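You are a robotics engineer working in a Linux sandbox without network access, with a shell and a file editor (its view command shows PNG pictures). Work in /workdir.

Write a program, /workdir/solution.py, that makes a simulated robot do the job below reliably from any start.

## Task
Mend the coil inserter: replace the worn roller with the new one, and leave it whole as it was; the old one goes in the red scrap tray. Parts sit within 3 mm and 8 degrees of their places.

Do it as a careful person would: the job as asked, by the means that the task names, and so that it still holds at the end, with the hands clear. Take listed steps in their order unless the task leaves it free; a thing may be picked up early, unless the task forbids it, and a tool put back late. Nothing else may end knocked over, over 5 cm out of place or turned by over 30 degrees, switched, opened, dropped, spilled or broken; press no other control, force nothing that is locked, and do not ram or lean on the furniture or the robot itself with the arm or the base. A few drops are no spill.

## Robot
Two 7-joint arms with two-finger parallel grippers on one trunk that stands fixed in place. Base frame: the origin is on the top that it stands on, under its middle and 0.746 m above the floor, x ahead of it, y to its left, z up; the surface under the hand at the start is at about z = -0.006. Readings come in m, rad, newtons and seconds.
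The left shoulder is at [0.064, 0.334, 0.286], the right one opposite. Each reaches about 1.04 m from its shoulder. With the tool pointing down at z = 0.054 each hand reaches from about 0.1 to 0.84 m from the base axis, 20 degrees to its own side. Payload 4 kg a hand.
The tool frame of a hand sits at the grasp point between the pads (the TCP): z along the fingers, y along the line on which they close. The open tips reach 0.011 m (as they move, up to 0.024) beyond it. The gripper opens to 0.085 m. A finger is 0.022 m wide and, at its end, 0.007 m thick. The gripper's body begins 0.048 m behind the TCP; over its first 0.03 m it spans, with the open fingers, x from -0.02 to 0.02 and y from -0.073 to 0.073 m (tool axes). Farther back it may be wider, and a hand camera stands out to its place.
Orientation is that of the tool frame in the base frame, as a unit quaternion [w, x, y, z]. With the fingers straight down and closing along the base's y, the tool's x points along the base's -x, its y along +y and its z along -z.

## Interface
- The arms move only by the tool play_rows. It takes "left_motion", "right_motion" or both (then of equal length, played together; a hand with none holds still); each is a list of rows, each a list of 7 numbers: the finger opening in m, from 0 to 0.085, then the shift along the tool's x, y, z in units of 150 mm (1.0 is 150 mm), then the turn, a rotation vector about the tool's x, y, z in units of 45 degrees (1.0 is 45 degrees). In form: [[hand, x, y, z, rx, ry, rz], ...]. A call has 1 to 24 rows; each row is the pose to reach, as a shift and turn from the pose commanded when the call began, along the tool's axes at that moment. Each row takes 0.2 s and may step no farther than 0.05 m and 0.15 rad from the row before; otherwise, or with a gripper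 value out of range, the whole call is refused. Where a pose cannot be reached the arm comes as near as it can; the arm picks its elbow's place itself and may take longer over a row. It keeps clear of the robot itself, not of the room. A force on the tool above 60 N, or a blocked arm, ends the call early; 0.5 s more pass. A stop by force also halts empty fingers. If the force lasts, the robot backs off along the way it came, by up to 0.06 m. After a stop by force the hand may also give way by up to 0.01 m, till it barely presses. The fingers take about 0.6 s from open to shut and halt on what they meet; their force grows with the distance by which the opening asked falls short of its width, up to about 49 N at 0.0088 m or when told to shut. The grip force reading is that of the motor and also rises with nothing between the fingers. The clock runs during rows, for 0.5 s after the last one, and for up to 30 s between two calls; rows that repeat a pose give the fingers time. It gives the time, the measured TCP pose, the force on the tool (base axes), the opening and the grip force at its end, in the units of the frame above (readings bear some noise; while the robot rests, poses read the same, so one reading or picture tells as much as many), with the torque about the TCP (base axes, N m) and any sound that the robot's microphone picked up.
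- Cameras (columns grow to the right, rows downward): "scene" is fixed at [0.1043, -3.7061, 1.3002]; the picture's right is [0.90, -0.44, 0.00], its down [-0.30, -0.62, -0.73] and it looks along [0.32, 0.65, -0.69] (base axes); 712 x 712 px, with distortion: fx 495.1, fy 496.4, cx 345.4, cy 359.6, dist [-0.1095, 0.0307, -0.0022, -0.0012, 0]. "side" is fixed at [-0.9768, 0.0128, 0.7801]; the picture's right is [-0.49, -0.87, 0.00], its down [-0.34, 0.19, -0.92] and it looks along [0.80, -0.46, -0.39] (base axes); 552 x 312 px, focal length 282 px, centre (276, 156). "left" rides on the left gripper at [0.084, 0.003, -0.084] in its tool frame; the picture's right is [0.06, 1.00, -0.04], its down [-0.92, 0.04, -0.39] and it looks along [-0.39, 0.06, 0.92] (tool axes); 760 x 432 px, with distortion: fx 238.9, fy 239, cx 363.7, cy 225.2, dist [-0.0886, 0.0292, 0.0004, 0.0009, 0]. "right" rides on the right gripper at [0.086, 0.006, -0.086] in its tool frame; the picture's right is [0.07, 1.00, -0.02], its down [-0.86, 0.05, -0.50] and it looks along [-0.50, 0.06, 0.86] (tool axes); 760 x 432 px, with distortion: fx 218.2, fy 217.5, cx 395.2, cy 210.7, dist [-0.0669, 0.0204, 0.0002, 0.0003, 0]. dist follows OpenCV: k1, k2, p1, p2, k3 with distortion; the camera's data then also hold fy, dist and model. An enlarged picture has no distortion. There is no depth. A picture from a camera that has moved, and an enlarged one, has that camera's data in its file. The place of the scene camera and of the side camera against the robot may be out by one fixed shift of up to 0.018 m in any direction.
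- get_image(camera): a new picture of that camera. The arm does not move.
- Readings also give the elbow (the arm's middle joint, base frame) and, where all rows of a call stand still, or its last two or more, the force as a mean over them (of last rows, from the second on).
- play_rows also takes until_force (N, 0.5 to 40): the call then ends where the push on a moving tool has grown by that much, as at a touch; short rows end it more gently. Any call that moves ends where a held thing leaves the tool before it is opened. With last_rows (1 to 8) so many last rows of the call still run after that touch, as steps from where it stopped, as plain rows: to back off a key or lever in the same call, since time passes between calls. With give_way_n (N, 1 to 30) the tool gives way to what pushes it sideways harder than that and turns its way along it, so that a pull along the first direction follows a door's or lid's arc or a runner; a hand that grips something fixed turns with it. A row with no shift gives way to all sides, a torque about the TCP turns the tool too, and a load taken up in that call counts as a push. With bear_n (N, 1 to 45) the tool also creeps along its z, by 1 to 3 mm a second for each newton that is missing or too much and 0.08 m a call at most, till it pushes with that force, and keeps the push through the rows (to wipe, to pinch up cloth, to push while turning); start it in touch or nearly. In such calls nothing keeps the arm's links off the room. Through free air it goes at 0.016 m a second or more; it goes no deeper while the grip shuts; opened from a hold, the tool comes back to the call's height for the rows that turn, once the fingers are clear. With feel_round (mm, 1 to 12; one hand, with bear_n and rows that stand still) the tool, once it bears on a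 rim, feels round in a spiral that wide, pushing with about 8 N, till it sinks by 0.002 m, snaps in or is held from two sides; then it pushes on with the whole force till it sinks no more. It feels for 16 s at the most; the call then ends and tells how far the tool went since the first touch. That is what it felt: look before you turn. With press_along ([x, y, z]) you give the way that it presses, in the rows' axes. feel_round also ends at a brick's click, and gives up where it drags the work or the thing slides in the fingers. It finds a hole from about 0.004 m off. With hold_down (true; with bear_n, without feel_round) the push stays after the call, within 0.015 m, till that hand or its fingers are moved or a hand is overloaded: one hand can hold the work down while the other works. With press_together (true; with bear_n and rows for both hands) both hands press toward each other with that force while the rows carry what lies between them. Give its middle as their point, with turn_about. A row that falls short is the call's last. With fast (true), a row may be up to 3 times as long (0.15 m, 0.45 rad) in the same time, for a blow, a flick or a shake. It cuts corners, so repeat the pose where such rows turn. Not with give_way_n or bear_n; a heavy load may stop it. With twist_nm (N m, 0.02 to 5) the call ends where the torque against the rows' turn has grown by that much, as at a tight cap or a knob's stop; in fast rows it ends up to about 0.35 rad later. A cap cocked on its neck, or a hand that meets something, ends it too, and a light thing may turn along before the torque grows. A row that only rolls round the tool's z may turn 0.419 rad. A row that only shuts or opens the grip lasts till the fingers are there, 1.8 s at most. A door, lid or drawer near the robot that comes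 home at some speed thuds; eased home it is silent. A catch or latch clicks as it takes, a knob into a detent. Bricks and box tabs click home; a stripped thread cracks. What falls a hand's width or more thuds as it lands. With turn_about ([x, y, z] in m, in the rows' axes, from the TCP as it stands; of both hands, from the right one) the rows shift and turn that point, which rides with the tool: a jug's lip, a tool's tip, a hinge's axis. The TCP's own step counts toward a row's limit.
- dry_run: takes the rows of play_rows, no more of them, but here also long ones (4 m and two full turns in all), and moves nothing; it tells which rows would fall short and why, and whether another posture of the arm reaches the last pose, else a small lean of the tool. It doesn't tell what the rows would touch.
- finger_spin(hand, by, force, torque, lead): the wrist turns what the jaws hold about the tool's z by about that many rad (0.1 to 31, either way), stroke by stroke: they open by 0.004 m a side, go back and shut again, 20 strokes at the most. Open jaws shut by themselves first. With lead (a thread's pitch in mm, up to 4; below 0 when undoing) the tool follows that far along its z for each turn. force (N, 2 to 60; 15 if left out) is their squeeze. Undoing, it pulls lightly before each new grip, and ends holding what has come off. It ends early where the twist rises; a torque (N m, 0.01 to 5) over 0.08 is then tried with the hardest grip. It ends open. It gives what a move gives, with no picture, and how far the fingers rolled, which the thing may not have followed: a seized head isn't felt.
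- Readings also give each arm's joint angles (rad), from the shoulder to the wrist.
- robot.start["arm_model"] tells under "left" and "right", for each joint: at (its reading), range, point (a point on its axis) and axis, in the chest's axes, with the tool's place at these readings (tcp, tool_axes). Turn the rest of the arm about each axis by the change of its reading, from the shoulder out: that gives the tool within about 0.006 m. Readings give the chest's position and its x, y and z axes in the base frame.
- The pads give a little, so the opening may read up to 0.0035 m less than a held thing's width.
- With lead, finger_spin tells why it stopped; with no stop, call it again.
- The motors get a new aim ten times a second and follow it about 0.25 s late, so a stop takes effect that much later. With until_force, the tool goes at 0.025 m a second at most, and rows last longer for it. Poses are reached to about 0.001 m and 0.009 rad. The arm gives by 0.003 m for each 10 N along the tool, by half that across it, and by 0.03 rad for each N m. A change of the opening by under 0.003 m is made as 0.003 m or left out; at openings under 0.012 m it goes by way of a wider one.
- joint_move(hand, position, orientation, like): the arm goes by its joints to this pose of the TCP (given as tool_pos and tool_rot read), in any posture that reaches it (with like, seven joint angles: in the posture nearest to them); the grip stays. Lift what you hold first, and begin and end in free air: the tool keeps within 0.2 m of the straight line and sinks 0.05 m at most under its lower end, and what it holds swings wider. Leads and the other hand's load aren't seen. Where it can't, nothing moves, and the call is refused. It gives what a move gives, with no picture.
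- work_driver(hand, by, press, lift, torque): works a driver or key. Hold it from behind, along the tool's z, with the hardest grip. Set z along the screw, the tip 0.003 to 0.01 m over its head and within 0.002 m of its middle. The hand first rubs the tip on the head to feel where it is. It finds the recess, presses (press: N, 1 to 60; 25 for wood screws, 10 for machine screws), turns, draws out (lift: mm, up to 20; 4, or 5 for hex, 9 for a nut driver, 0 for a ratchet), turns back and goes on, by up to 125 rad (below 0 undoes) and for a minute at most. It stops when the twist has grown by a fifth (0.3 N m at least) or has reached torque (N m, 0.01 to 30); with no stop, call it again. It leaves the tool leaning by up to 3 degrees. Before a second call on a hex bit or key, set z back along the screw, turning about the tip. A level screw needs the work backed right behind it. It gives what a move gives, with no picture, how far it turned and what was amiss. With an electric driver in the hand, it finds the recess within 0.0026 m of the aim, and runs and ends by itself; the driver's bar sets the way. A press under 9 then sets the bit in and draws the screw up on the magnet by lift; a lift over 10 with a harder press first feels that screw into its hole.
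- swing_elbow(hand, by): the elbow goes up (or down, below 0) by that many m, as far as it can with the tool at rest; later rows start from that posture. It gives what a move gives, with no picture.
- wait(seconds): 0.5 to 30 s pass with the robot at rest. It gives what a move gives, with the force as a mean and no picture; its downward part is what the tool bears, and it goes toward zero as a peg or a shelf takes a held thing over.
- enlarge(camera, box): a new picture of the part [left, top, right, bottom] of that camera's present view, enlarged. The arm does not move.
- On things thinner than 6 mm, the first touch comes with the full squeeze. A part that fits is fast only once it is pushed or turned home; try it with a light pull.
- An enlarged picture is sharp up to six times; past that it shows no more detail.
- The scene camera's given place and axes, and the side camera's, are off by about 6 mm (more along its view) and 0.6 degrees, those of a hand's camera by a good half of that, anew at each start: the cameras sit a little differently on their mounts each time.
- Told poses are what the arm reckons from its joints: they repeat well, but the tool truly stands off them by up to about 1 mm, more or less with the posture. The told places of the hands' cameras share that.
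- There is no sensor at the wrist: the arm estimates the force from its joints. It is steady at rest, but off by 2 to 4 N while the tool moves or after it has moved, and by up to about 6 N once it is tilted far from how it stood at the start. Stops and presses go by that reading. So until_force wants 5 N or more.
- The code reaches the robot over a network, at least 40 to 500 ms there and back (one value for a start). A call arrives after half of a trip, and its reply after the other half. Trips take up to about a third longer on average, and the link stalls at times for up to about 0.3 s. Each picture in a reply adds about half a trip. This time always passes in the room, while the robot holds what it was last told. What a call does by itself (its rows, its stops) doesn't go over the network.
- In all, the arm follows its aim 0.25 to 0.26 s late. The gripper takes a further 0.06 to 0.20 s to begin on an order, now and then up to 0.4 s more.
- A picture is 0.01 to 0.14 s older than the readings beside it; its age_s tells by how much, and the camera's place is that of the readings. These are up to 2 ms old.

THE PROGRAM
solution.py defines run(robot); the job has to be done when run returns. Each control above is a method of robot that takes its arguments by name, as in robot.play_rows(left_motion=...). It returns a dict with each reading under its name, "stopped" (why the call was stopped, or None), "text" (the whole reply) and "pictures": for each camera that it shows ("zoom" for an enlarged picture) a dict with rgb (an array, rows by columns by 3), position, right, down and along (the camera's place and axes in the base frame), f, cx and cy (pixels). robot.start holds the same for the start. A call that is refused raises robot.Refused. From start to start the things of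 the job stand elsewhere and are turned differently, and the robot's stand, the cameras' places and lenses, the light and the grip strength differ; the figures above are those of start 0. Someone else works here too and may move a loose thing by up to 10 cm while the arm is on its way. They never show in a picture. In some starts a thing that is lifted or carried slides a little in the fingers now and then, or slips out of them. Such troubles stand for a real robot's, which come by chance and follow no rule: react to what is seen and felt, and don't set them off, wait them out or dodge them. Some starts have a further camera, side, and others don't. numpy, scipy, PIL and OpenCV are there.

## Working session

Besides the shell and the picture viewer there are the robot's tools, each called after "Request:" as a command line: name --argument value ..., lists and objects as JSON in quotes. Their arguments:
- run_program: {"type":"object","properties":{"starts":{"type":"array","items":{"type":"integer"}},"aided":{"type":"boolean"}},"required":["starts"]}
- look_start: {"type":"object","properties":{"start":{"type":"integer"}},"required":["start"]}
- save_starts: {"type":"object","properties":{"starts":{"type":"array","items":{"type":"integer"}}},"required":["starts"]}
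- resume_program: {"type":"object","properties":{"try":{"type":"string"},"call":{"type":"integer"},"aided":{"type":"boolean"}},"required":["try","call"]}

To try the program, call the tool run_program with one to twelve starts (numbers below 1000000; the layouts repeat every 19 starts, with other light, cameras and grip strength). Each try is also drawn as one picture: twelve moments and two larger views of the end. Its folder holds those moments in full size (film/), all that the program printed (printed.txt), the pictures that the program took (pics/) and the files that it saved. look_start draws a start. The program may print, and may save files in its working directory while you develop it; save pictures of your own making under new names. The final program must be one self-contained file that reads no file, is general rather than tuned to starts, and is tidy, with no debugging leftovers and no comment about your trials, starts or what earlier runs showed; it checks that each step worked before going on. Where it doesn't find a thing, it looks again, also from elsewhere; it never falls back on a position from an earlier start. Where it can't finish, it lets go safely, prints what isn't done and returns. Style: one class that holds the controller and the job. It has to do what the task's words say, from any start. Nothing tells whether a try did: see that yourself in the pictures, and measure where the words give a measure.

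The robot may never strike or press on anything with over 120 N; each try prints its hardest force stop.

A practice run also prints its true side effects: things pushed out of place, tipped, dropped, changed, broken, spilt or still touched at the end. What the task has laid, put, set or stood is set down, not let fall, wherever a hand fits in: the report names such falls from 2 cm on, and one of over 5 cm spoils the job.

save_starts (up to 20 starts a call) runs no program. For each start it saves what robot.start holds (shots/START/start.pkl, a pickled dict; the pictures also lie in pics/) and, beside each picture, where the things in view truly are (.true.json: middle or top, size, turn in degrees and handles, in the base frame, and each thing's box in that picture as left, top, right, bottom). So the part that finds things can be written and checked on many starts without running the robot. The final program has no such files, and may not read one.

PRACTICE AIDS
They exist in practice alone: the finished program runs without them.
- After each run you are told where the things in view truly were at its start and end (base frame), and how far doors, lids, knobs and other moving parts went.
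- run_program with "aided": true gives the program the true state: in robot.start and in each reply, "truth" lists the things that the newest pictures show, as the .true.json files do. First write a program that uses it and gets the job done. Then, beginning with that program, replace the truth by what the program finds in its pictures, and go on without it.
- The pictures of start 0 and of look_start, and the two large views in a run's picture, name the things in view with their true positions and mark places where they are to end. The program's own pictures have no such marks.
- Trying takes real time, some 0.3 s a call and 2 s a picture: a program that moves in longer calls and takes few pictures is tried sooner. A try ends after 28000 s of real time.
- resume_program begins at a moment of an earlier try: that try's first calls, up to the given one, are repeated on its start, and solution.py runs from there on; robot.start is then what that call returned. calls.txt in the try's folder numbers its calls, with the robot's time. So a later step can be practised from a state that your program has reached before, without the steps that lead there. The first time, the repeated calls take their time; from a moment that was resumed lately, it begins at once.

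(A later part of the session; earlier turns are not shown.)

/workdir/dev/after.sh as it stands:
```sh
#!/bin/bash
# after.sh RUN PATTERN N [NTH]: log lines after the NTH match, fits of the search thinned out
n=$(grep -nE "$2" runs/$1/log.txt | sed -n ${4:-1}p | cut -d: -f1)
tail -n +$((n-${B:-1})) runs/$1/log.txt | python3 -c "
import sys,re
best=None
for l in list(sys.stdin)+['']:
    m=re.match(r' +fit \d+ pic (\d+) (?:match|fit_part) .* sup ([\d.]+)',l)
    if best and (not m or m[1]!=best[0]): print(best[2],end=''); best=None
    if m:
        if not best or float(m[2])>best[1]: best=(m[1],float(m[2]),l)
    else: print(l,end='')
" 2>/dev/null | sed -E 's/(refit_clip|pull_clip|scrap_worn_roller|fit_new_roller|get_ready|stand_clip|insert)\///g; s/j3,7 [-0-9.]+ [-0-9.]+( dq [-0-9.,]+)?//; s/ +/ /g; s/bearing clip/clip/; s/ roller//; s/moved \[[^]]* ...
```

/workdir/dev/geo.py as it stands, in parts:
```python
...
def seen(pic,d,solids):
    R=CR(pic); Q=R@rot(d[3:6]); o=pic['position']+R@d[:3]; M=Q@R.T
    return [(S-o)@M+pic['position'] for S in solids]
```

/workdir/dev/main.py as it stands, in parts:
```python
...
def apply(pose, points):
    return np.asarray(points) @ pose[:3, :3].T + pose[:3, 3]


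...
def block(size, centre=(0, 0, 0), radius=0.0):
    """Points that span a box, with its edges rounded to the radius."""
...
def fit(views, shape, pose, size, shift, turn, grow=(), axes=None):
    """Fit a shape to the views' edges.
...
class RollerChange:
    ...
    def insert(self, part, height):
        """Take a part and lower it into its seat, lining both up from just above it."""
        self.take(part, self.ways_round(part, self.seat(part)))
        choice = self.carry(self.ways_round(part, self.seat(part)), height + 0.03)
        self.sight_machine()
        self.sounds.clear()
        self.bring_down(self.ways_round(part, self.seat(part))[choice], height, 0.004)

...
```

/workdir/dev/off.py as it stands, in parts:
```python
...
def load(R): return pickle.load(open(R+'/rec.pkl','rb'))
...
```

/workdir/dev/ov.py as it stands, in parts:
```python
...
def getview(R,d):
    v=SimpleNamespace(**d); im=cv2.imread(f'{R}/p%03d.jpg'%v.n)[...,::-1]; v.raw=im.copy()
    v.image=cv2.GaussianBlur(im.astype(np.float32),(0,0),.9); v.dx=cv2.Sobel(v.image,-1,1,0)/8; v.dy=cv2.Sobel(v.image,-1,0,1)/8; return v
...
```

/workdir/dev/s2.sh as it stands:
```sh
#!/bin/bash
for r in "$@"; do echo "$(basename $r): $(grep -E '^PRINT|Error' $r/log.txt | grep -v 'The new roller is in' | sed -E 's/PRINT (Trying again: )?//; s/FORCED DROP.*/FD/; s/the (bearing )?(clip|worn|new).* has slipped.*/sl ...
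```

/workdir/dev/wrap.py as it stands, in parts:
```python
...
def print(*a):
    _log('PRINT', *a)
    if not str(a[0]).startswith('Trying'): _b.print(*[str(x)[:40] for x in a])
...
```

Request:
run_program --starts '[67,68,69,70,71,72,73,74,75]' --aided true

```text
start 67: the program ran to its end; ended at 336 s after 226 calls; force stops 0; side effects: none; picture: runs/020_start67/film.png
truly, at the start (base frame, m): new roller middle [0.151, 0.045, 0.017], turned 40.0 degrees; bearing clip middle [0.245, -0.019, 0.076], turned -50.0 degrees; bearing clip middle [0.348, -0.143, 0.076], turned -50.0 degrees; worn roller middle [0.297, -0.081, 0.057], turned -50.0 degrees; scrap tray top [0.373, -0.256, -0.002], turned -70.0 degrees; roller leaflet middle [0.435, 0.111, 0.129], turned -51.0 degrees; red scrap tray middle [0.373, -0.256, 0.008], turned -70.0 degrees
truly, at the end (base frame, m): new roller middle [0.297, -0.082, 0.057], turned -50.0 degrees; bearing clip middle [0.245, -0.019, 0.076], turned -51.0 degrees; bearing clip middle [0.348, -0.143, 0.076], turned -50.0 degrees; worn roller middle [0.372, -0.256, 0.015], turned 20.0 degrees; scrap tray top [0.374, -0.256, -0.002], turned -70.0 degrees; roller leaflet middle [0.435, 0.111, 0.129], turned -51.0 degrees; disc binding leaflet middle [0.152, 0.502, 0.129], turned -50.0 degrees; green binding disc middle [0.079, 0.225, 0.014], turned 40.0 degrees; red binding disc middle [0.048, 0.2, 0.014], turned 40.0 degrees; blue binding disc middle [0.018, 0.174, 0.014], turned 40.0 degrees; window handle middle [0.532, 0.278, 0.731], turned to 0.0 degrees (shut 0.0, open 90.0)
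truly, parts that move: window handle turns from 0 (shut) to 90 (open) degrees: 0 at the start, 0 to 0 on the way, 0 at the end
The new roller is in, both clips are hom

start 68: the program ran to its end; ended at 317 s after 167 calls; force stops 0; side effects: none; picture: runs/020_start68/film.png
truly, at the start (base frame, m): new roller middle [0.206, 0.227, 0.012], turned 17.0 degrees; bearing clip middle [0.293, 0.05, 0.076], turned -77.0 degrees; bearing clip middle [0.33, -0.106, 0.076], turned -77.0 degrees; worn roller middle [0.311, -0.028, 0.057], turned -77.0 degrees; scrap tray top [0.365, -0.227, -0.001], turned -95.0 degrees; roller leaflet middle [0.567, 0.032, 0.13], turned -77.0 degrees; red scrap tray middle [0.365, -0.227, 0.009], turned -95.0 degrees; banded greyboard pack middle [0.648, -0.445, 0.021], turned -57.0 degrees; banded greyboard pack middle [0.646, -0.442, 0.004], turned -53.0 degrees; green binding disc middle [0.25, 0.343, 0.013], turned 13.0 degrees; red binding disc middle [0.214, 0.334, 0.013], turned 13.0 degrees; blue binding disc middle [0.177, 0.325, 0.013], turned 13.0 degrees
truly, at the end (base frame, m): new roller middle [0.311, -0.028, 0.057], turned 103.0 degrees; bearing clip middle [0.293, 0.05, 0.076], turned -77.0 degrees; bearing clip middle [0.33, -0.106, 0.076], turned -78.0 degrees; worn roller middle [0.364, -0.225, 0.015], turned -5.0 degrees; scrap tray top [0.366, -0.227, -0.001], turned -95.0 degrees; punched pocket notebook middle [0.12, 0.651, 0.044], turned 13.0 degrees; disc binding leaflet middle [0.444, 0.557, 0.13], turned -77.0 degrees; blue binding disc middle [0.177, 0.325, 0.013], turned 13.0 degrees; red binding disc middle [0.214, 0.334, 0.013], turned 13.0 degrees; yellow binding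 disc middle [0.141, 0.317, 0.013], turned 13.0 degrees; green binding disc middle [0.25, 0.343, 0.013], turned 13.0 degrees
The new roller is in, both clips are hom

start 69: the program ran to its end; ended at 408 s after 204 calls; force stops 0; side effects: none; picture: runs/020_start69/film.png
truly, at the start (base frame, m): new roller middle [0.345, 0.143, 0.017], turned 163.0 degrees; bearing clip middle [0.339, -0.058, 0.082], turned -89.0 degrees; bearing clip middle [0.342, -0.22, 0.082], turned -89.0 degrees; worn roller middle [0.34, -0.139, 0.063], turned -89.0 degrees; scrap tray top [0.328, -0.379, 0.004], turned -96.0 degrees; roller leaflet middle [0.588, -0.062, 0.136], turned -90.0 degrees; red scrap tray middle [0.328, -0.379, 0.014], turned -96.0 degrees; banded greyboard pack middle [0.58, -0.633, 0.025], turned -67.0 degrees; banded greyboard pack middle [0.578, -0.629, 0.008], turned -64.0 degrees
truly, at the end (base frame, m): new roller middle [0.341, -0.138, 0.063], turned 91.0 degrees; bearing clip middle [0.339, -0.058, 0.082], turned -89.0 degrees; bearing clip middle [0.342, -0.22, 0.082], turned -89.0 degrees; worn roller middle [0.329, -0.379, 0.021], turned -6.0 degrees; scrap tray top [0.328, -0.38, 0.004], turned -96.0 degrees; punched pocket notebook middle [0.297, 0.566, 0.049], turned 1.0 degrees; red scrap tray middle [0.328, -0.38, 0.014], turned -96.0 degrees
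The new roller is in, both clips are hom

start 70: the program ran to its end; ended at 278 s after 157 calls; force stops 0; side effects: none; picture: runs/020_start70/film.png
truly, at the start (base frame, m): new roller middle [0.252, 0.069, 0.015], turned -163.0 degrees; bearing clip middle [0.311, 0.033, 0.083], turned -76.0 degrees; bearing clip middle [0.351, -0.133, 0.083], turned -76.0 degrees; worn roller middle [0.331, -0.05, 0.063], turned -76.0 degrees; scrap tray top [0.332, -0.297, 0.001], turned -91.0 degrees; red scrap tray middle [0.332, -0.297, 0.01], turned -91.0 degrees; roller leaflet middle [0.579, -0.091, 0.129], turned -79.0 degrees; green binding disc middle [0.276, 0.323, 0.018], turned 14.0 degrees; red binding disc middle [0.234, 0.313, 0.018], turned 14.0 degrees
truly, at the end (base frame, m): new roller middle [0.33, -0.049, 0.063], turned -76.0 degrees; bearing clip middle [0.311, 0.033, 0.083], turned -76.0 degrees; bearing clip middle [0.351, -0.133, 0.083], turned -76.0 degrees; worn roller middle [0.332, -0.294, 0.018], turned -1.0 degrees; scrap tray top [0.332, -0.297, 0.001], turned -91.0 degrees; disc binding leaflet middle [0.459, 0.537, 0.129], turned -76.0 degrees
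The new roller is in, both clips are hom

start 71: the program ran to its end; ended at 293 s after 158 calls; force stops 0; side effects: none; picture: runs/020_start71/film.png
truly, at the start (base frame, m): new roller middle [0.18, 0.016, 0.017], turned -67.0 degrees; bearing clip middle [0.289, 0.028, 0.086], turned -85.0 degrees; bearing clip middle [0.304, -0.144, 0.086], turned -85.0 degrees; worn roller middle [0.297, -0.058, 0.066], turned -85.0 degrees; scrap tray top [0.256, -0.239, 0.003], turned -99.0 degrees; roller leaflet middle [0.55, -0.085, 0.142], turned -84.0 degrees; banded greyboard pack middle [0.564, -0.472, 0.026], turned -103.0 degrees; banded greyboard pack middle [0.564, -0.468, 0.008], turned -100.0 degrees
truly, at the end (base frame, m): new roller middle [0.297, -0.058, 0.066], turned -85.0 degrees; bearing clip middle [0.289, 0.028, 0.086], turned -85.0 degrees; bearing clip middle [0.304, -0.144, 0.086], turned -85.0 degrees; worn roller middle [0.258, -0.244, 0.02], turned -9.0 degrees; scrap tray top [0.256, -0.24, 0.003], turned -99.0 degrees; punched pocket notebook middle [0.207, 0.642, 0.052], turned 5.0 degrees; green binding disc middle [0.296, 0.318, 0.019], turned 5.0 degrees
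The new roller is in, both clips are hom

start 72: the program ran to its end; ended at 285 s after 167 calls; force stops 0; side effects: none; picture: runs/020_start72/film.png
truly, at the start (base frame, m): new roller middle [0.231, -0.288, 0.014], turned -71.0 degrees; bearing clip middle [0.315, -0.164, 0.083], turned -87.0 degrees; bearing clip middle [0.325, -0.336, 0.083], turned -87.0 degrees; worn roller middle [0.32, -0.25, 0.063], turned -87.0 degrees; scrap tray top [0.268, -0.452, 0.0], turned -88.0 degrees; roller leaflet middle [0.546, -0.291, 0.121], turned -85.0 degrees; red scrap tray middle [0.268, -0.452, 0.01], turned -88.0 degrees; banded greyboard pack middle [0.571, -0.725, 0.021], turned -99.0 degrees; banded greyboard pack middle [0.572, -0.721, 0.004], turned -95.0 degrees; green binding disc middle [0.333, 0.126, 0.017], turned 3.0 degrees; red binding disc middle [0.29, 0.124, 0.017], turned 3.0 degrees; blue binding disc middle [0.247, 0.122, 0.017], turned 3.0 degrees
truly, at the end (base frame, m): new roller middle [0.319, -0.251, 0.063], turned -87.0 degrees; bearing clip middle [0.315, -0.164, 0.083], turned -87.0 degrees; bearing clip middle [0.325, -0.336, 0.083], turned -86.0 degrees; worn roller middle [0.269, -0.453, 0.018], turned -178.0 degrees; scrap tray top [0.268, -0.452, 0.0], turned -88.0 degrees; punched pocket notebook middle [0.25, 0.452, 0.052], turned 3.0 degrees; red scrap tray middle [0.268, -0.452, 0.01], turned -88.0 degrees
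The new roller is in, both clips are hom

start 73: the program ran to its end; ended at 341 s after 221 calls; force stops 0; side effects: none; picture: runs/020_start73/film.png
truly, at the start (base frame, m): new roller middle [0.236, -0.04, 0.013], turned -128.0 degrees; bearing clip middle [0.365, -0.016, 0.076], turned -95.0 degrees; bearing clip middle [0.349, -0.174, 0.076], turned -95.0 degrees; worn roller middle [0.357, -0.095, 0.057], turned -95.0 degrees; scrap tray top [0.34, -0.278, 0.0], turned -127.0 degrees; roller leaflet middle [0.589, -0.123, 0.123], turned -97.0 degrees; banded greyboard pack middle [0.51, -0.615, 0.023], turned -108.0 degrees; banded greyboard pack middle [0.511, -0.612, 0.005], turned -105.0 degrees; red scrap tray middle [0.34, -0.278, 0.009], turned -127.0 degrees; green binding disc middle [0.423, 0.276, 0.016], turned -5.0 degrees; red binding disc middle [0.382, 0.279, 0.016], turned -5.0 degrees; blue binding disc middle [0.341, 0.283, 0.016], turned -5.0 degrees
truly, at the end (base frame, m): new roller middle [0.357, -0.096, 0.057], turned -95.0 degrees; bearing clip middle [0.365, -0.016, 0.076], turned -96.0 degrees; bearing clip middle [0.349, -0.174, 0.076], turned -95.0 degrees; worn roller middle [0.34, -0.278, 0.016], turned -37.0 degrees; scrap tray top [0.34, -0.278, 0.0], turned -127.0 degrees; punched pocket notebook middle [0.393, 0.609, 0.049], turned -5.0 degrees
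The new roller is in, both clips are hom

start 74: the program ran to its end; ended at 484 s after 294 calls; force stops 0; side effects: none; picture: runs/020_start74/film.png
truly, at the start (base frame, m): new roller middle [0.288, 0.157, 0.015], turned -153.0 degrees; bearing clip middle [0.331, -0.012, 0.079], turned -81.0 degrees; bearing clip middle [0.355, -0.17, 0.079], turned -81.0 degrees; worn roller middle [0.343, -0.091, 0.06], turned -81.0 degrees; scrap tray top [0.307, -0.344, 0.002], turned -85.0 degrees; roller leaflet middle [0.586, -0.053, 0.131], turned -81.0 degrees; red scrap tray middle [0.307, -0.344, 0.013], turned -85.0 degrees
truly, at the end (base frame, m): new roller middle [0.343, -0.091, 0.06], turned -81.0 degrees; bearing clip middle [0.331, -0.012, 0.079], turned -82.0 degrees; bearing clip middle [0.355, -0.17, 0.079], turned 98.0 degrees; worn roller middle [0.308, -0.344, 0.019], turned 6.0 degrees; scrap tray top [0.307, -0.344, 0.002], turned -85.0 degrees; punched pocket notebook middle [0.207, 0.601, 0.055], turned 9.0 degrees; red scrap tray middle [0.307, -0.344, 0.013], turned -85.0 degrees
The new roller is in, both clips are hom

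start 75: the program ran to its end; ended at 248 s after 147 calls; force stops 0; side effects: none; picture: runs/020_start75/film.png
truly, at the start (base frame, m): new roller middle [0.148, 0.069, 0.018], turned 39.0 degrees; bearing clip middle [0.242, 0.003, 0.076], turned -51.0 degrees; bearing clip middle [0.341, -0.12, 0.076], turned -51.0 degrees; worn roller middle [0.291, -0.058, 0.057], turned -51.0 degrees; scrap tray top [0.413, -0.184, 0.0], turned -52.0 degrees; roller leaflet middle [0.494, 0.095, 0.128], turned -49.0 degrees; red scrap tray middle [0.413, -0.184, 0.01], turned -52.0 degrees; banded greyboard pack middle [0.76, -0.337, 0.022], turned -59.0 degrees; banded greyboard pack middle [0.758, -0.333, 0.004], turned -56.0 degrees
truly, at the end (base frame, m): new roller middle [0.292, -0.059, 0.057], turned -51.0 degrees; bearing clip middle [0.242, 0.003, 0.076], turned -52.0 degrees; bearing clip middle [0.341, -0.12, 0.076], turned -51.0 degrees; worn roller middle [0.414, -0.187, 0.016], turned 38.0 degrees; scrap tray top [0.413, -0.184, 0.0], turned -52.0 degrees; roller leaflet middle [0.494, 0.095, 0.128], turned -49.0 degrees; green binding disc middle [0.077, 0.251, 0.015], turned 39.0 degrees; disc binding leaflet middle [0.156, 0.526, 0.128], turned -51.0 degrees; red binding disc middle [0.047, 0.226, 0.015], turned 39.0 degrees; blue binding disc middle [0.016, 0.201, 0.015], turned 39.0 degrees; window handle middle [0.532, 0.296, 0.732], turned to 0.0 degrees (shut 0.0, open 90.0)
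truly, parts that move: window handle turns from 0 (shut) to 90 (open) degrees: 0 at the start, 0 to 0 on the way, 0 at the end
The new roller is in, both clips are hom
```

```bash
cd /workdir && dev/s2.sh runs/020*; B=16 W=150 dev/after.sh 019_start58 "doesn't snap" 18; echo; B=16 W=150 dev/after.sh 019_start59 "doesn't snap" 18; echo;  B=7 W=150 dev/after.sh 019_start57 "fingers missed" 9; B=7 W=150 dev/after.sh 019_start60 "fingers missed" 9;
```

```text
020_start67:  slip-worn; the worn roller is not where it was;
020_start68: 
020_start69:  something is in the way of the new roller; the new roller is not where it was; slip-new x2;
020_start70: 
020_start71: 
020_start72: 
020_start73:  the clip doesn't snap in;
020_start74:  slip-worn; the bearing clip is not where it was; slip-clip;
020_start75: 
147 229s press_home/travel l [0.3276, -0.2094, 0.1319] [86 0 0] F [-2 -1 2] w 0.0 g36 
148 231s press_home/lower l [0.3277, -0.21, 0.1202] [86 0 0] F [-1 -1 3] w 0.0 g37 {'stopped': 'TOUCH'}
149 232s press_home/rise l [0.3279, -0.2105, 0.1186] [86 0 0] F [0 0 7] w 0.0 g38 
150 233s press_home/rise l [0.3279, -0.2105, 0.1186] [86 0 0] F [-2 3 14] w 0.0 g39 
151 234s press_home/rise l [0.3279, -0.2105, 0.1186] [86 0 0] F [-2 5 18] w 0.0 g39 
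152 234s press_home/rise l [0.3278, -0.2104, 0.1185] [86 0 0] F [-3 5 23] w 0.0 g39 
153 235s press_home/rise l [0.3278, -0.2105, 0.1185] [86 0 0] F [-5 10 30] w 0.0 g39 
154 236s press_home/rise l [0.3278, -0.2105, 0.1185] [86 0 0] F [-5 11 34] w 0.0 g39 
155 237s press_home/rise l [0.3278, -0.2104, 0.1185] [86 0 0] F [-5 11 37] w 0.0 g39 
156 237s press_home/rise l [0.3278, -0.2105, 0.1184] [86 0 0] F [-7 14 42] w 0.0 g39 
157 238s press_home/rise l [0.3278, -0.2104, 0.1184] [86 0 0] F [-7 14 44] w 0.0 g39 
158 239s press_home/rise l [0.3278, -0.2104, 0.1184] [86 0 0] F [-7 15 47] w 0.0 g39 
159 240s press_home/rise l [0.3278, -0.2104, 0.1184] [86 0 0] F [-8 16 50] w 0.0 g39 
160 242s press_home/rise l [0.3278, -0.2095, 0.1409] [86 0 0] F [-1 0 0] w 0.0 g37 
161 243s press_home/rise l [0.3275, -0.2095, 0.1905] [86 0 0] F [0 -1 1] w 0.0604 g0 
 fit 112 pic 42 fit_part clip sup 0.95 vis 1.00 [0.329 -0.2113 0.0876] 0.4deg ERR [-0. -0.3 0.6]
PRINT Trying again: the clip doesn't snap in
163 244s back_off/rise l [0.3273, -0.2097, 0.1912] [86 0 0] F [-1 -1 0] w 0.0604 g0 

139 241s press_home/lower l [0.4403, -0.1932, 0.1095] [135 0 0] F [0 1 2] w 0.0 g31 {'stopped': 'TOUCH'}
140 242s press_home/rise l [0.4407, -0.1938, 0.1094] [135 0 0] F [0 1 7] w 0.0 g33 
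141 243s press_home/rise l [0.4407, -0.1938, 0.1094] [135 0 0] F [-1 3 13] w 0.0 g33 
142 244s press_home/rise l [0.4407, -0.1938, 0.1093] [135 0 0] F [-3 6 19] w 0.0 g33 
143 245s press_home/rise l [0.4407, -0.1938, 0.1093] [135 0 0] F [-4 7 23] w 0.0 g33 
144 246s press_home/rise l [0.4407, -0.1938, 0.1093] [135 0 0] F [-5 9 28] w 0.0 g33 
145 247s press_home/rise l [0.4407, -0.1938, 0.1092] [135 0 1] F [-6 11 33] w 0.0 g33 
146 248s press_home/rise l [0.4407, -0.1938, 0.1092] [135 0 1] F [-8 12 37] w 0.0 g33 
147 249s press_home/rise l [0.4407, -0.1938, 0.1092] [135 0 1] F [-8 14 40] w 0.0 g33 
148 250s press_home/rise l [0.4408, -0.1949, 0.1093] [135 0 1] F [-10 14 43] w 0.0 g33 
149 251s press_home/rise l [0.4409, -0.1949, 0.1093] [135 0 1] F [-11 15 46] w 0.0 g33 
150 252s press_home/rise l [0.441, -0.195, 0.1092] [135 0 1] F [-12 16 49] w 0.0 g33 
151 253s press_home/rise l [0.4409, -0.1949, 0.1092] [135 0 1] F [-11 16 51] w 0.0 g33 
152 256s press_home/rise l [0.4403, -0.1929, 0.1328] [135 0 0] F [-1 0 0] w 0.0 g31 
153 258s press_home/rise l [0.4396, -0.1928, 0.1825] [135 0 0] F [-2 -1 1] w 0.0601 g0 
 fit 112 pic 42 fit_part clip sup 0.91 vis 1.00 [0.4409 -0.1947 0.0782] 0.4deg ERR [-1.1 1.3 -0.4]
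PRINT Trying again: the clip doesn't snap in
155 259s back_off/rise l [0.4398, -0.1925, 0.183] [135 0 0] F [-2 -1 1] w 0.0601 g0 

 fit 156 pic 34 fit_part new sup 0.66 vis 0.75 [0.3205 -0.1876 0.0564] 0.2deg ERR [28.5 -44.6 1.4]
106 192s take/travel l [0.1597, -0.0837, 0.1126] [123 0 0] F [0 -1 1] w 0.0425 g0 
 fit 157 pic 35 fit_part clip sup 0.99 vis 1.00 [0.1601 -0.0842 0.0128] 0.1deg ERR [0.1 -0.2 0.2]
108 193s take/close_on/travel l [0.1604, -0.0836, 0.0676] [123 0 0] F [0 0 -1] w 0.0425 g0 
109 196s take/close_on/lower l [0.1608, -0.084, 0.0328] [123 0 0] F [2 -2 0] w 0.0425 g0 
110 198s take/close_on/fingers l [0.1608, -0.084, 0.0328] [123 0 0] F [2 -2 0] w 0.0 g35 
111 199s take/close_on/fingers l [0.1608, -0.084, 0.0328] [123 0 0] F [2 -2 0] w 0.0425 g0 
PRINT Trying again: the fingers missed the clip
112 202s back_off/rise l [0.1602, -0.0839, 0.16] [123 0 0] F [1 0 0] w 0.0425 g0 
131 276s take/travel swing_elbow l [0.2111, -0.1645, 0.1637] [93 0 0] F [0 1 0] w 0.0432 g0 
132 278s take/travel l [0.2131, -0.1848, 0.1168] [90 0 0] F [0 0 0] w 0.0432 g0 
 fit 105 pic 37 fit_part clip sup 0.99 vis 1.00 [0.2122 -0.1845 0.018 ] 0.6deg ERR [0.2 0.6 1.3]
134 280s take/close_on/travel l [0.2129, -0.1843, 0.0722] [90 0 0] F [1 1 1] w 0.0432 g0 
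135 283s take/close_on/lower l [0.2132, -0.1842, 0.0368] [90 0 0] F [1 0 1] w 0.0432 g0 
136 285s take/close_on/fingers l [0.2132, -0.1843, 0.037] [90 0 0] F [1 0 1] w 0.0 g30 
137 287s take/close_on/fingers l [0.213, -0.1844, 0.0369] [90 0 0] F [1 0 1] w 0.0437 g0 
PRINT Trying again: the fingers missed the clip
138 290s back_off/rise l [0.2129, -0.1843, 0.1648] [90 0 0] F [0 0 0] w 0.0437 g0 
```

```bash
cd /workdir && B=36 W=170 dev/after.sh 019_start58 "doesn't snap" 21; echo; B=36 W=170 dev/after.sh 019_start59 "doesn't snap" 21; echo; B=36 W=170 dev/after.sh 020_start73 "doesn't snap" 24
```

```text
133 214s take/close_on/lower l [0.2248, -0.1778, 0.0355] [86 0 0] F [-1 -1 1] w 0.0451 g0 
134 215s take/close_on/fingers l [0.2247, -0.1779, 0.0357] [86 0 0] F [-1 -1 1] w 0.036 g49 
 INHAND clip [-0.9 -0.2 26.7] -94.0 1
 fit 106 pic 38 fit_part clip sup 0.91 vis 1.00 [0.225 -0.176 0.015] 0.5deg ERR [-0. 1. -0.]
136 217s take/rise l [0.2243, -0.1782, 0.0596] [86 0 0] F [-1 -1 0] w 0.036 g48 
137 219s carry/travel l [0.3287, -0.2118, 0.1576] [86 0 0] F [-2 0 1] w 0.036 g48 
 INHAND clip [-0.6 -0.1 27.6] -94.0 2
 fit 108 pic 39 sight_machine machine sup 0.94 vis 0.42 [0.3354 -0.1237 0.0621] 0.0deg ERR [-0.6 0.3 1.1]
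 INHAND clip [-0.6 -0.1 27.6] -94.0 2
 fit 109 pic 40 fit_part clip sup 0.89 vis 1.00 [0.3289 -0.2092 0.1363] 0.1deg ERR [-0.1 1.8 0.3]
140 220s bring_down/travel l [0.3272, -0.2115, 0.1274] [86 0 0] F [-2 0 1] w 0.036 g48 
141 223s bring_down/lower l [0.3284, -0.2121, 0.1089] [86 0 0] F [-1 -1 2] w 0.036 g48 {'stopped': 'TOUCH'}
142 224s release/fingers l [0.3272, -0.2112, 0.109] [86 0 0] F [-2 0 0] w 0.0449 g0 
143 225s release/rise l [0.3275, -0.2119, 0.1395] [86 0 0] F [0 -2 0] w 0.0449 g0 
144 226s release/rise l [0.327, -0.2121, 0.1894] [86 0 0] F [-1 0 0] w 0.0607 g0 
 TRUTH clip [0.329, -0.211, 0.082] -95.0 0
 fit 111 pic 41 fit_part clip sup 0.97 vis 1.00 [0.3286 -0.2104 0.0891] 0.4deg ERR [-0.4 0.6 1.1]
146 228s press_home/fingers l [0.3269, -0.2121, 0.1892] [86 0 0] F [-1 0 0] w 0.0 g36 
147 229s press_home/travel l [0.3276, -0.2094, 0.1319] [86 0 0] F [-2 -1 2] w 0.0 g36 
148 231s press_home/lower l [0.3277, -0.21, 0.1202] [86 0 0] F [-1 -1 3] w 0.0 g37 {'stopped': 'TOUCH'}
149 232s press_home/rise l [0.3279, -0.2105, 0.1186] [86 0 0] F [0 0 7] w 0.0 g38 

125 220s take/close_on/fingers l [0.3469, -0.2343, 0.0314] [135 0 0] F [-2 -2 0] w 0.0335 g43 
 INHAND clip [0.6 0.4 26.4] -45.0 0
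 fit 106 pic 38 fit_part clip sup 0.98 vis 1.00 [0.3456 -0.2332 0.0103] 0.5deg ERR [-1.3 1.7 -0.3]
127 222s take/rise l [0.3468, -0.2342, 0.0558] [135 0 0] F [-2 -2 -1] w 0.0335 g42 
128 224s carry/travel l [0.4408, -0.1933, 0.1483] [135 0 -1] F [1 1 0] w 0.0335 g43 
 INHAND clip [-0.5 0.5 26.3] -45.0 1
 fit 108 pic 39 sight_machine machine sup 0.94 vis 0.43 [0.3824 -0.1359 0.0555] 0.0deg ERR [-0.6 0.1 1.5]
 INHAND clip [-0.5 0.5 26.3] -45.0 1
 fit 109 pic 40 fit_part clip sup 0.98 vis 1.00 [0.439 -0.1918 0.1271] 0.3deg ERR [-1. 1.3 -0.5]
131 227s bring_down/travel l [0.4411, -0.1935, 0.1184] [135 0 0] F [-1 0 0] w 0.0335 g42 
132 230s bring_down/lower l [0.4414, -0.1945, 0.099] [135 0 0] F [-1 -1 0] w 0.0335 g42 {'stopped': 'TOUCH'}
133 232s release/fingers l [0.4414, -0.1945, 0.099] [135 0 0] F [-1 -1 0] w 0.0416 g0 
134 233s release/rise l [0.4414, -0.1942, 0.1291] [135 0 0] F [0 -2 -1] w 0.0416 g0 
135 234s release/rise l [0.4411, -0.1942, 0.1784] [135 0 0] F [0 0 -1] w 0.0605 g0 
 TRUTH clip [0.441, -0.195, 0.073] -45.0 0
 fit 111 pic 41 fit_part clip sup 0.96 vis 1.00 [0.4403 -0.1938 0.0786] 0.9deg ERR [-0.8 1.3 -0. ]
137 236s press_home/fingers l [0.4413, -0.1941, 0.1784] [135 0 0] F [0 0 0] w 0.0 g30 
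138 238s press_home/travel l [0.4397, -0.1926, 0.1242] [135 0 0] F [0 -1 0] w 0.0 g31 
139 241s press_home/lower l [0.4403, -0.1932, 0.1095] [135 0 0] F [0 1 2] w 0.0 g31 {'stopped': 'TOUCH'}
140 242s press_home/rise l [0.4407, -0.1938, 0.1094] [135 0 0] F [0 1 7] w 0.0 g33 
141 243s press_home/rise l [0.4407, -0.1938, 0.1094] [135 0 0] F [-1 3 13] w 0.0 g33 

 INHAND clip [-2.3 0.3 29.3] -96.0 1
 fit 106 pic 38 fit_part clip sup 0.97 vis 1.00 [0.2687 -0.1245 0.0141] 0.1deg ERR [0.7 0.5 -0.5]
147 248s take/rise l [0.2677, -0.1268, 0.0629] [84 0 0] F [0 1 -2] w 0.0336 g47 
148 250s carry/travel l [0.3479, -0.1777, 0.157] [84 0 0] F [-1 0 -2] w 0.0336 g47 
149 251s carry/travel/arrive l [0.3478, -0.1775, 0.157] [84 0 0] F [-1 0 -2] w 0.0336 g46 
150 252s carry/travel/arrive l [0.3481, -0.1763, 0.155] [84 0 0] F [0 2 -1] w 0.0336 g46 
 INHAND clip [-1.4 -0.7 29. ] -96.0 1
 fit 108 pic 39 sight_machine machine sup 0.89 vis 0.43 [0.357 -0.0962 0.0596] 0.0deg ERR [0. -1.2 2.6]
 INHAND clip [-1.4 -0.7 29. ] -96.0 1
 fit 109 pic 40 fit_part clip sup 0.95 vis 1.00 [0.3487 -0.1736 0.1304] 0.1deg ERR [-0.3 1.4 -1.1]
153 253s bring_down/travel l [0.3492, -0.1777, 0.1263] [84 0 0] F [-2 1 1] w 0.0336 g47 
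154 256s bring_down/lower l [0.3491, -0.1766, 0.1079] [84 0 0] F [2 1 -1] w 0.0336 g46 {'stopped': 'TOUCH'}
155 257s release/fingers l [0.3486, -0.1781, 0.1091] [84 0 0] F [-1 2 -1] w 0.0424 g0 
156 258s release/rise l [0.3486, -0.1776, 0.1395] [84 0 0] F [1 0 -2] w 0.0424 g0 
157 259s release/rise l [0.3485, -0.1779, 0.1885] [85 0 0] F [1 0 -2] w 0.0604 g0 
 TRUTH clip [0.349, -0.177, 0.077] -96.0 0
 fit 111 pic 41 fit_part clip sup 0.99 vis 1.00 [0.3489 -0.1761 0.0825] 0.7deg ERR [-0.1 1. -0.1]
159 261s press_home/fingers l [0.3486, -0.1778, 0.1886] [85 0 0] F [1 0 -1] w 0.0 g38 
160 262s press_home/travel l [0.3497, -0.175, 0.1298] [85 0 0] F [2 0 -2] w 0.0 g38 
161 265s press_home/lower l [0.3494, -0.175, 0.1143] [85 0 0] F [0 1 0] w 0.0 g38 {'stopped': 'TOUCH'}
162 266s press_home/rise l [0.3497, -0.1756, 0.1141] [85 0 0] F [1 2 6] w 0.0 g36 
163 267s press_home/rise l [0.349, -0.1762, 0.113] [85 0 0] F [-1 2 12] w 0.0 g37 
164 268s press_home/rise l [0.349, -0.1762, 0.113] [85 0 0] F [-3 4 18] w 0.0 g36 
165 268s press_home/rise l [0.349, -0.1762, 0.113] [85 0 0] F [-4 6 23] w 0.0 g36 
```

```bash
cd /workdir && cat > dev/v1.py <<'EOF'
import sys,pickle,glob; sys.path.insert(0,'/workdir/dev')
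from main import *
np.set_printoptions(precision=1,suppress=True,linewidth=200)
S={}
for R in sys.argv[1:]:
    rec,views=pickle.load(open(R+'/rec.pkl','rb'))
    mach=[np.array(t['centre']) for v in views.values() for t in v['truth'] or [] if t['name']=='worn roller'][0]
    best={}
    for r in rec:
        n=r['views'][-1]['n']
        if n not in best or r['res']['support']*r['res']['length']>best[n]['res']['support']*best[n]['res']['length']: best[n]=r
    line=[]
    for n,r in best.items():
        w=r['where']; v=views[n]; T=v['tool']; P=r['res']['pose']
        if r['res']['support']<.6: continue
        if r['name']=='machine': e=P[:3,3]-mach
        elif r['name']=='bearing clip':
            p=apply(P,(0,0,-.006*v['scale'])); c=[p-t['centre'] for t in r['truth'] if t['name']==r['name']]
            if not c: continue
            e=min(c,key=norm)
        else: continue
        e=e@T[:3,:3]*1e3
        x=apply(inv(v['machine']),T[:3,3])[0] if v['machine'] is not None else 0
        side='out' if v['machine'] is not None and x*(T[:3,0]@v['machine'][:3,0])>0 else 'in'
        k=None
        if w.startswith('refit_clip/insert/bring_down/sight_load'): k='hand'
        elif w=='refit_clip/insert/sight_machine': k='mach'
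        elif w.startswith('refit_clip/check_seated'): k='seated'
        elif w.startswith('refit_clip/insert/take/sight/'): k='bench'; side=''
        elif w.startswith('pull_clip/stand_clip/take/sight_machine'): k='pullmach'
        if k: S.setdefault(k+' '+side,[]).append(e)
        if k=='mach': em=e
        if k=='hand': S.setdefault('diff '+side,[]).append(em-e); line.append('%s %s %s'%(side,em,e))
    print(R[-7:],*line[:3])
for k,v in sorted(S.items()): print(k,len(v),np.median(v,0),np.std(v,0))
EOF
python3 dev/v1.py runs/019* runs/020*
```

```text
start57 in [ 1.5  0.3 -1.4] [-1.   0.8  1.1] out [0.6 0.1 0.2] [-0.9  0.4  1.2]
start58 in [-0.1 -0.7 -1.5] [-1.1 -0.4 -0.4] out [-0.2  0.7 -1.1] [-1.8  0.2 -0.3] out [ 0.1  0.7 -1.6] [-0.8 -0.1 -0.6]
start59 in [-0.9  0.1 -0.9] [-2.1 -0.3  0.5] out [-0.5  0.4 -1.5] [-1.6 -0.2  0.5] out [-0.5  0.7 -1.4] [-2.2  0.1  0.7]
start60 out [ 0.2  0.5 -1.9] [-1.3 -0.2 -0.8] out [ 0.3 -0.4 -2. ] [-0.6  0.6  0.2]
start61 out [-0.9  0.6  0.4] [-0.7 -0.   1.2] out [-0.9 -0.8  1.6] [-1.7 -0.6  1.9]
start62 out [ 0.7  0.2 -1.4] [-0.  -0.   0.7] out [ 0.8 -0.  -0.7] [-0.4 -0.2  1.1]
start63 out [-1.4  0.3  0. ] [-1.6  0.7  0.1] out [ 0.1  0.3 -1.2] [-2.   0.3  1.1]
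start64 in [ 0.6  0.9 -1.5] [-1.4  0.6  0.8] out [ 0.1  0.1 -0.9] [-1.1  0.2 -0.2]
start65 in [ 1.  -0.4 -1.8] [-0.8 -0.2  0.2] out [ 0.4 -0.4 -0.1] [ 0.2  0.1 -0.2]
start66 out [-0.1 -0.9  1.3] [-1.2  1.   1.8] out [-0.3  0.3 -0.9] [-1.3  0.6  1.5]
start67 in [-0.9  0.4 -0.4] [-1.6  0.2  0.5] out [-0.5  0.1 -1.9] [-1.3  0.2  1.3]
start68 out [ 0.1 -0.3 -1.2] [-1.2 -0.4  0.7] out [ 0.4 -0.1 -0.8] [-1.6  0.9  0.3]
start69 in [-1.3 -0.5 -0.2] [-1.9  0.   0.5] out [-0.2 -0.  -1.7] [-1.8  0.   0.4]
start70 in [ 0.5  0.2 -0.8] [-1.   0.2  0.1] out [ 0.3  0.3 -0.8] [-1.1 -0.5  0.1]
start71 out [ 0.2 -0.4 -0.7] [-0.  -0.4 -0.3] out [ 0.3 -0.1 -0.5] [-1.2 -0.8  1.1]
start72 in [ 0.9  0.4 -1.6] [-0.4 -0.2 -0.5] in [-0.4 -0.1 -0.4] [-1.3 -0.3  0.4]
start73 out [ 0.1 -0.9 -1. ] [-0.5 -0.8  0.5] out [ 1.2 -0.2 -2.6] [-1.3  0.4  1.1] out [ 1.  -0.2 -3.1] [-1.2  0.4 -0.1]
start74 out [ 0.5 -0.4 -1.9] [-0.9  1.   0.6]
start75 in [ 0.4  1.1 -1. ] [-1.1  0.4  0.8] out [ 0.5 -0.3 -1.1] [-0.5  0.4  0.3]
bench  43 [ 0.3 -0.1 -1.4] [0.7 0.6 0.7]
diff in 11 [ 1.3  0.2 -1.1] [0.5 0.4 0.6]
diff out 30 [ 1.2 -0.1 -1.5] [0.6 0.7 0.9]
hand in 11 [-1.1  0.   0.5] [0.5 0.4 0.5]
hand out 30 [-1.2  0.1  0.5] [0.6 0.5 0.7]
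mach in 12 [ 0.4  0.2 -1.1] [0.8 0.5 0.5]
mach out 30 [ 0.1  0.  -1.1] [0.6 0.4 1. ]
pullmach in 12 [-0.   0.3 -1.1] [1.  0.6 0.5]
pullmach out 26 [-0.1 -0.1 -0.9] [0.6 0.8 1. ]
seated in 22 [-0.2  0.  -0.8] [0.8 0.4 0.5]
seated out 59 [-0.6  0.1  0.1] [0.8 0.6 1.3]
```

```bash
cd /workdir && cat > dev/v2.py <<'EOF'
import sys,pickle,glob; sys.path.insert(0,'/workdir/dev')
from ov import *
np.set_printoptions(precision=2,suppress=True,linewidth=200)
D=[]
for R in sys.argv[1:]:
    rec,views=pickle.load(open(R+'/rec.pkl','rb')); seen=set()
    for r in rec:
        n=r['views'][-1]['n']
        if n in seen or not r['where'].startswith('refit_clip/insert/bring_down/sight_load'): continue
        seen.add(n); D.append((R,r,views[n]))
def model(s,rad=.002,t=0):
    cap=block(np.array((.016,.036,.016))-2*s,radius=rad)
    tg=np.r_[block((0.014-2*t, 0.0098-2*t, 0.012), (0, 0, -0.0112)),block((0.014-2*t, 0.0068-2*t, 0), (0, 0, -0.0201+t))]
    return [(cap,'dark'),(tg,'dark')]
M=[(0,.002,0),(.00015,.002,0),(.00015,.002,.00015),(.0003,.002,0),(0,.0025,0),(0,.003,0),(0,.0035,0),(0,.002,.0002)]
E={m:[] for m in M}
for R,r,v in D:
    view=getview(R,r['views'][-1])
    for m in M:
        f=fit([view],model(*m),r['pose'],r['size'],*r['args'],**r['kw'])
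        p=apply(f.pose,(0,0,-.006*v['scale'])); e=min([p-t['centre'] for t in r['truth'] if t['name']==r['name']],key=norm)
        E[m].append(np.r_[e@v['tool'][:3,:3]*1e3,f.support])
for m,e in E.items(): print(m,np.median(e,0),np.mean(e,0)[3].round(3),np.std(e,0))
EOF
python3 dev/v2.py runs/019* runs/020*; python3 dev/ov.py 2 runs/019_start58 109 108 runs/019_start59 109 runs/020_start73 108
```

```text
Traceback (most recent call last):
  File "/workdir/dev/v2.py", line 21, in <module>
    p=apply(f.pose,(0,0,-.006*v['scale'])); e=min([p-t['centre'] for t in r['truth'] if t['name']==r['name']],key=norm)
                                              ~~~^^^^^^^^^^^^^^^^^^^^^^^^^^^^^^^^^^^^^^^^^^^^^^^^^^^^^^^^^^^^^^^^^^^^^^
ValueError: min() iterable argument is empty
```

View /workdir/pics/v1.png

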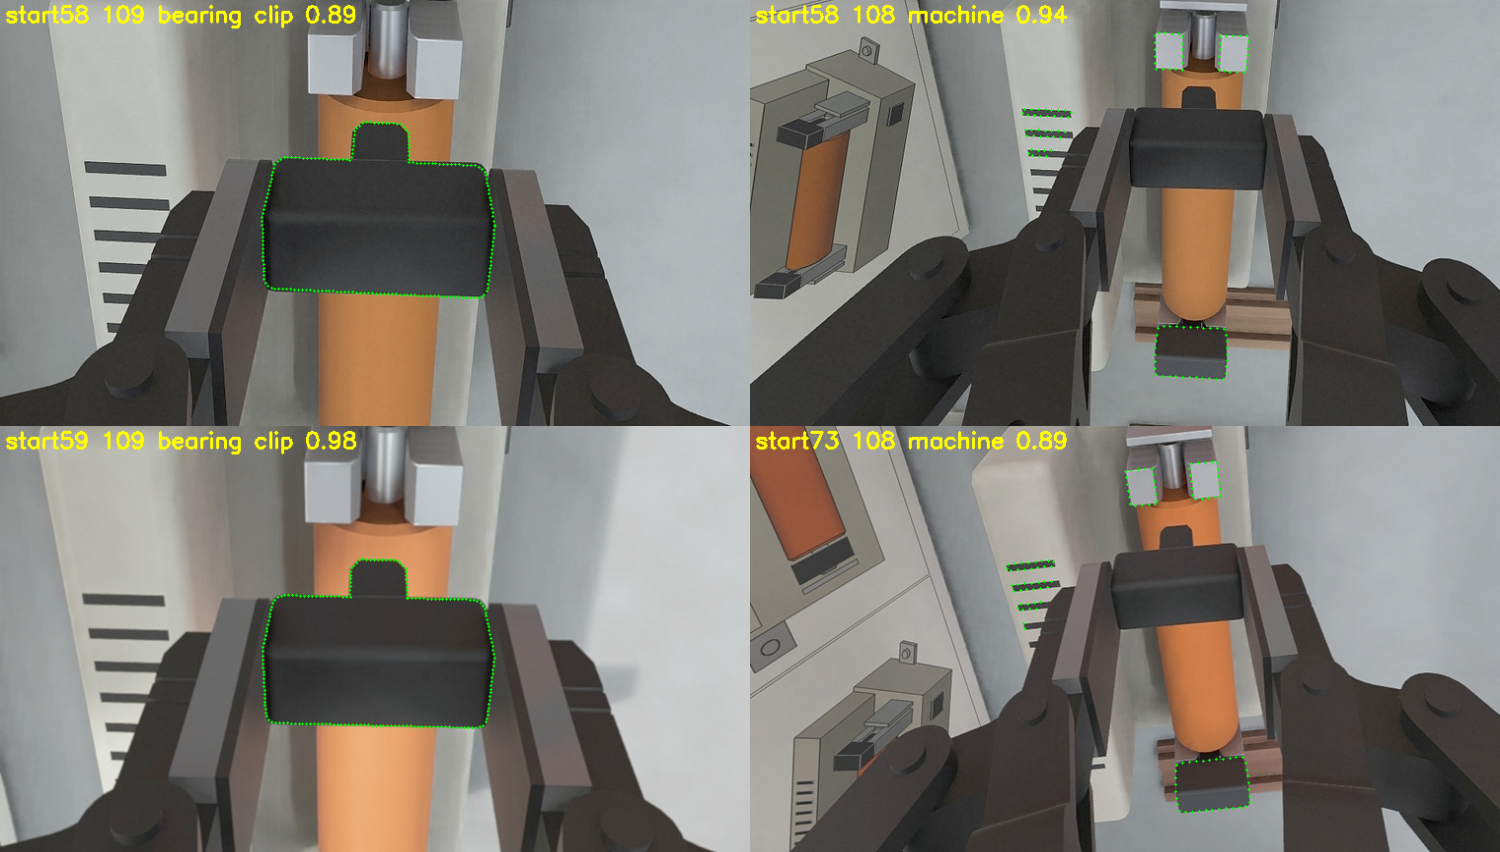

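```bash
cd /workdir && sed -i "s/        seen.add(n); D.append((R,r,views\[n\]))/        seen.add(n)\n        if any(t['name']==r['name'] for t in r['truth']): D.append((R,r,views[n]))/" dev/v2.py && python3 dev/v2.py runs/019* runs/020*
```

```text
(0, 0.002, 0) [-1.2   0.11  0.49  0.98] 0.963 [0.56 0.46 0.64 0.05]
(0.00015, 0.002, 0) [-0.27  0.07 -0.81  0.97] 0.937 [0.57 0.48 0.64 0.07]
(0.00015, 0.002, 0.00015) [-0.14  0.08 -0.81  0.98] 0.942 [0.57 0.48 0.65 0.07]
(0.0003, 0.002, 0) [ 0.2  -0.02 -1.8   0.78] 0.781 [0.95 0.51 1.32 0.05]
(0, 0.0025, 0) [-0.41  0.08 -0.81  0.93] 0.899 [0.62 0.48 0.72 0.08]
(0, 0.003, 0) [-0.63  0.01 -0.82  0.74] 0.745 [1.26 0.51 1.57 0.03]
(0, 0.0035, 0) [-0.33 -0.05 -1.44  0.72] 0.707 [2.35 0.71 2.59 0.04]
(0, 0.002, 0.0002) [-1.06  0.12  0.47  0.98] 0.957 [0.57 0.47 0.65 0.05]
```

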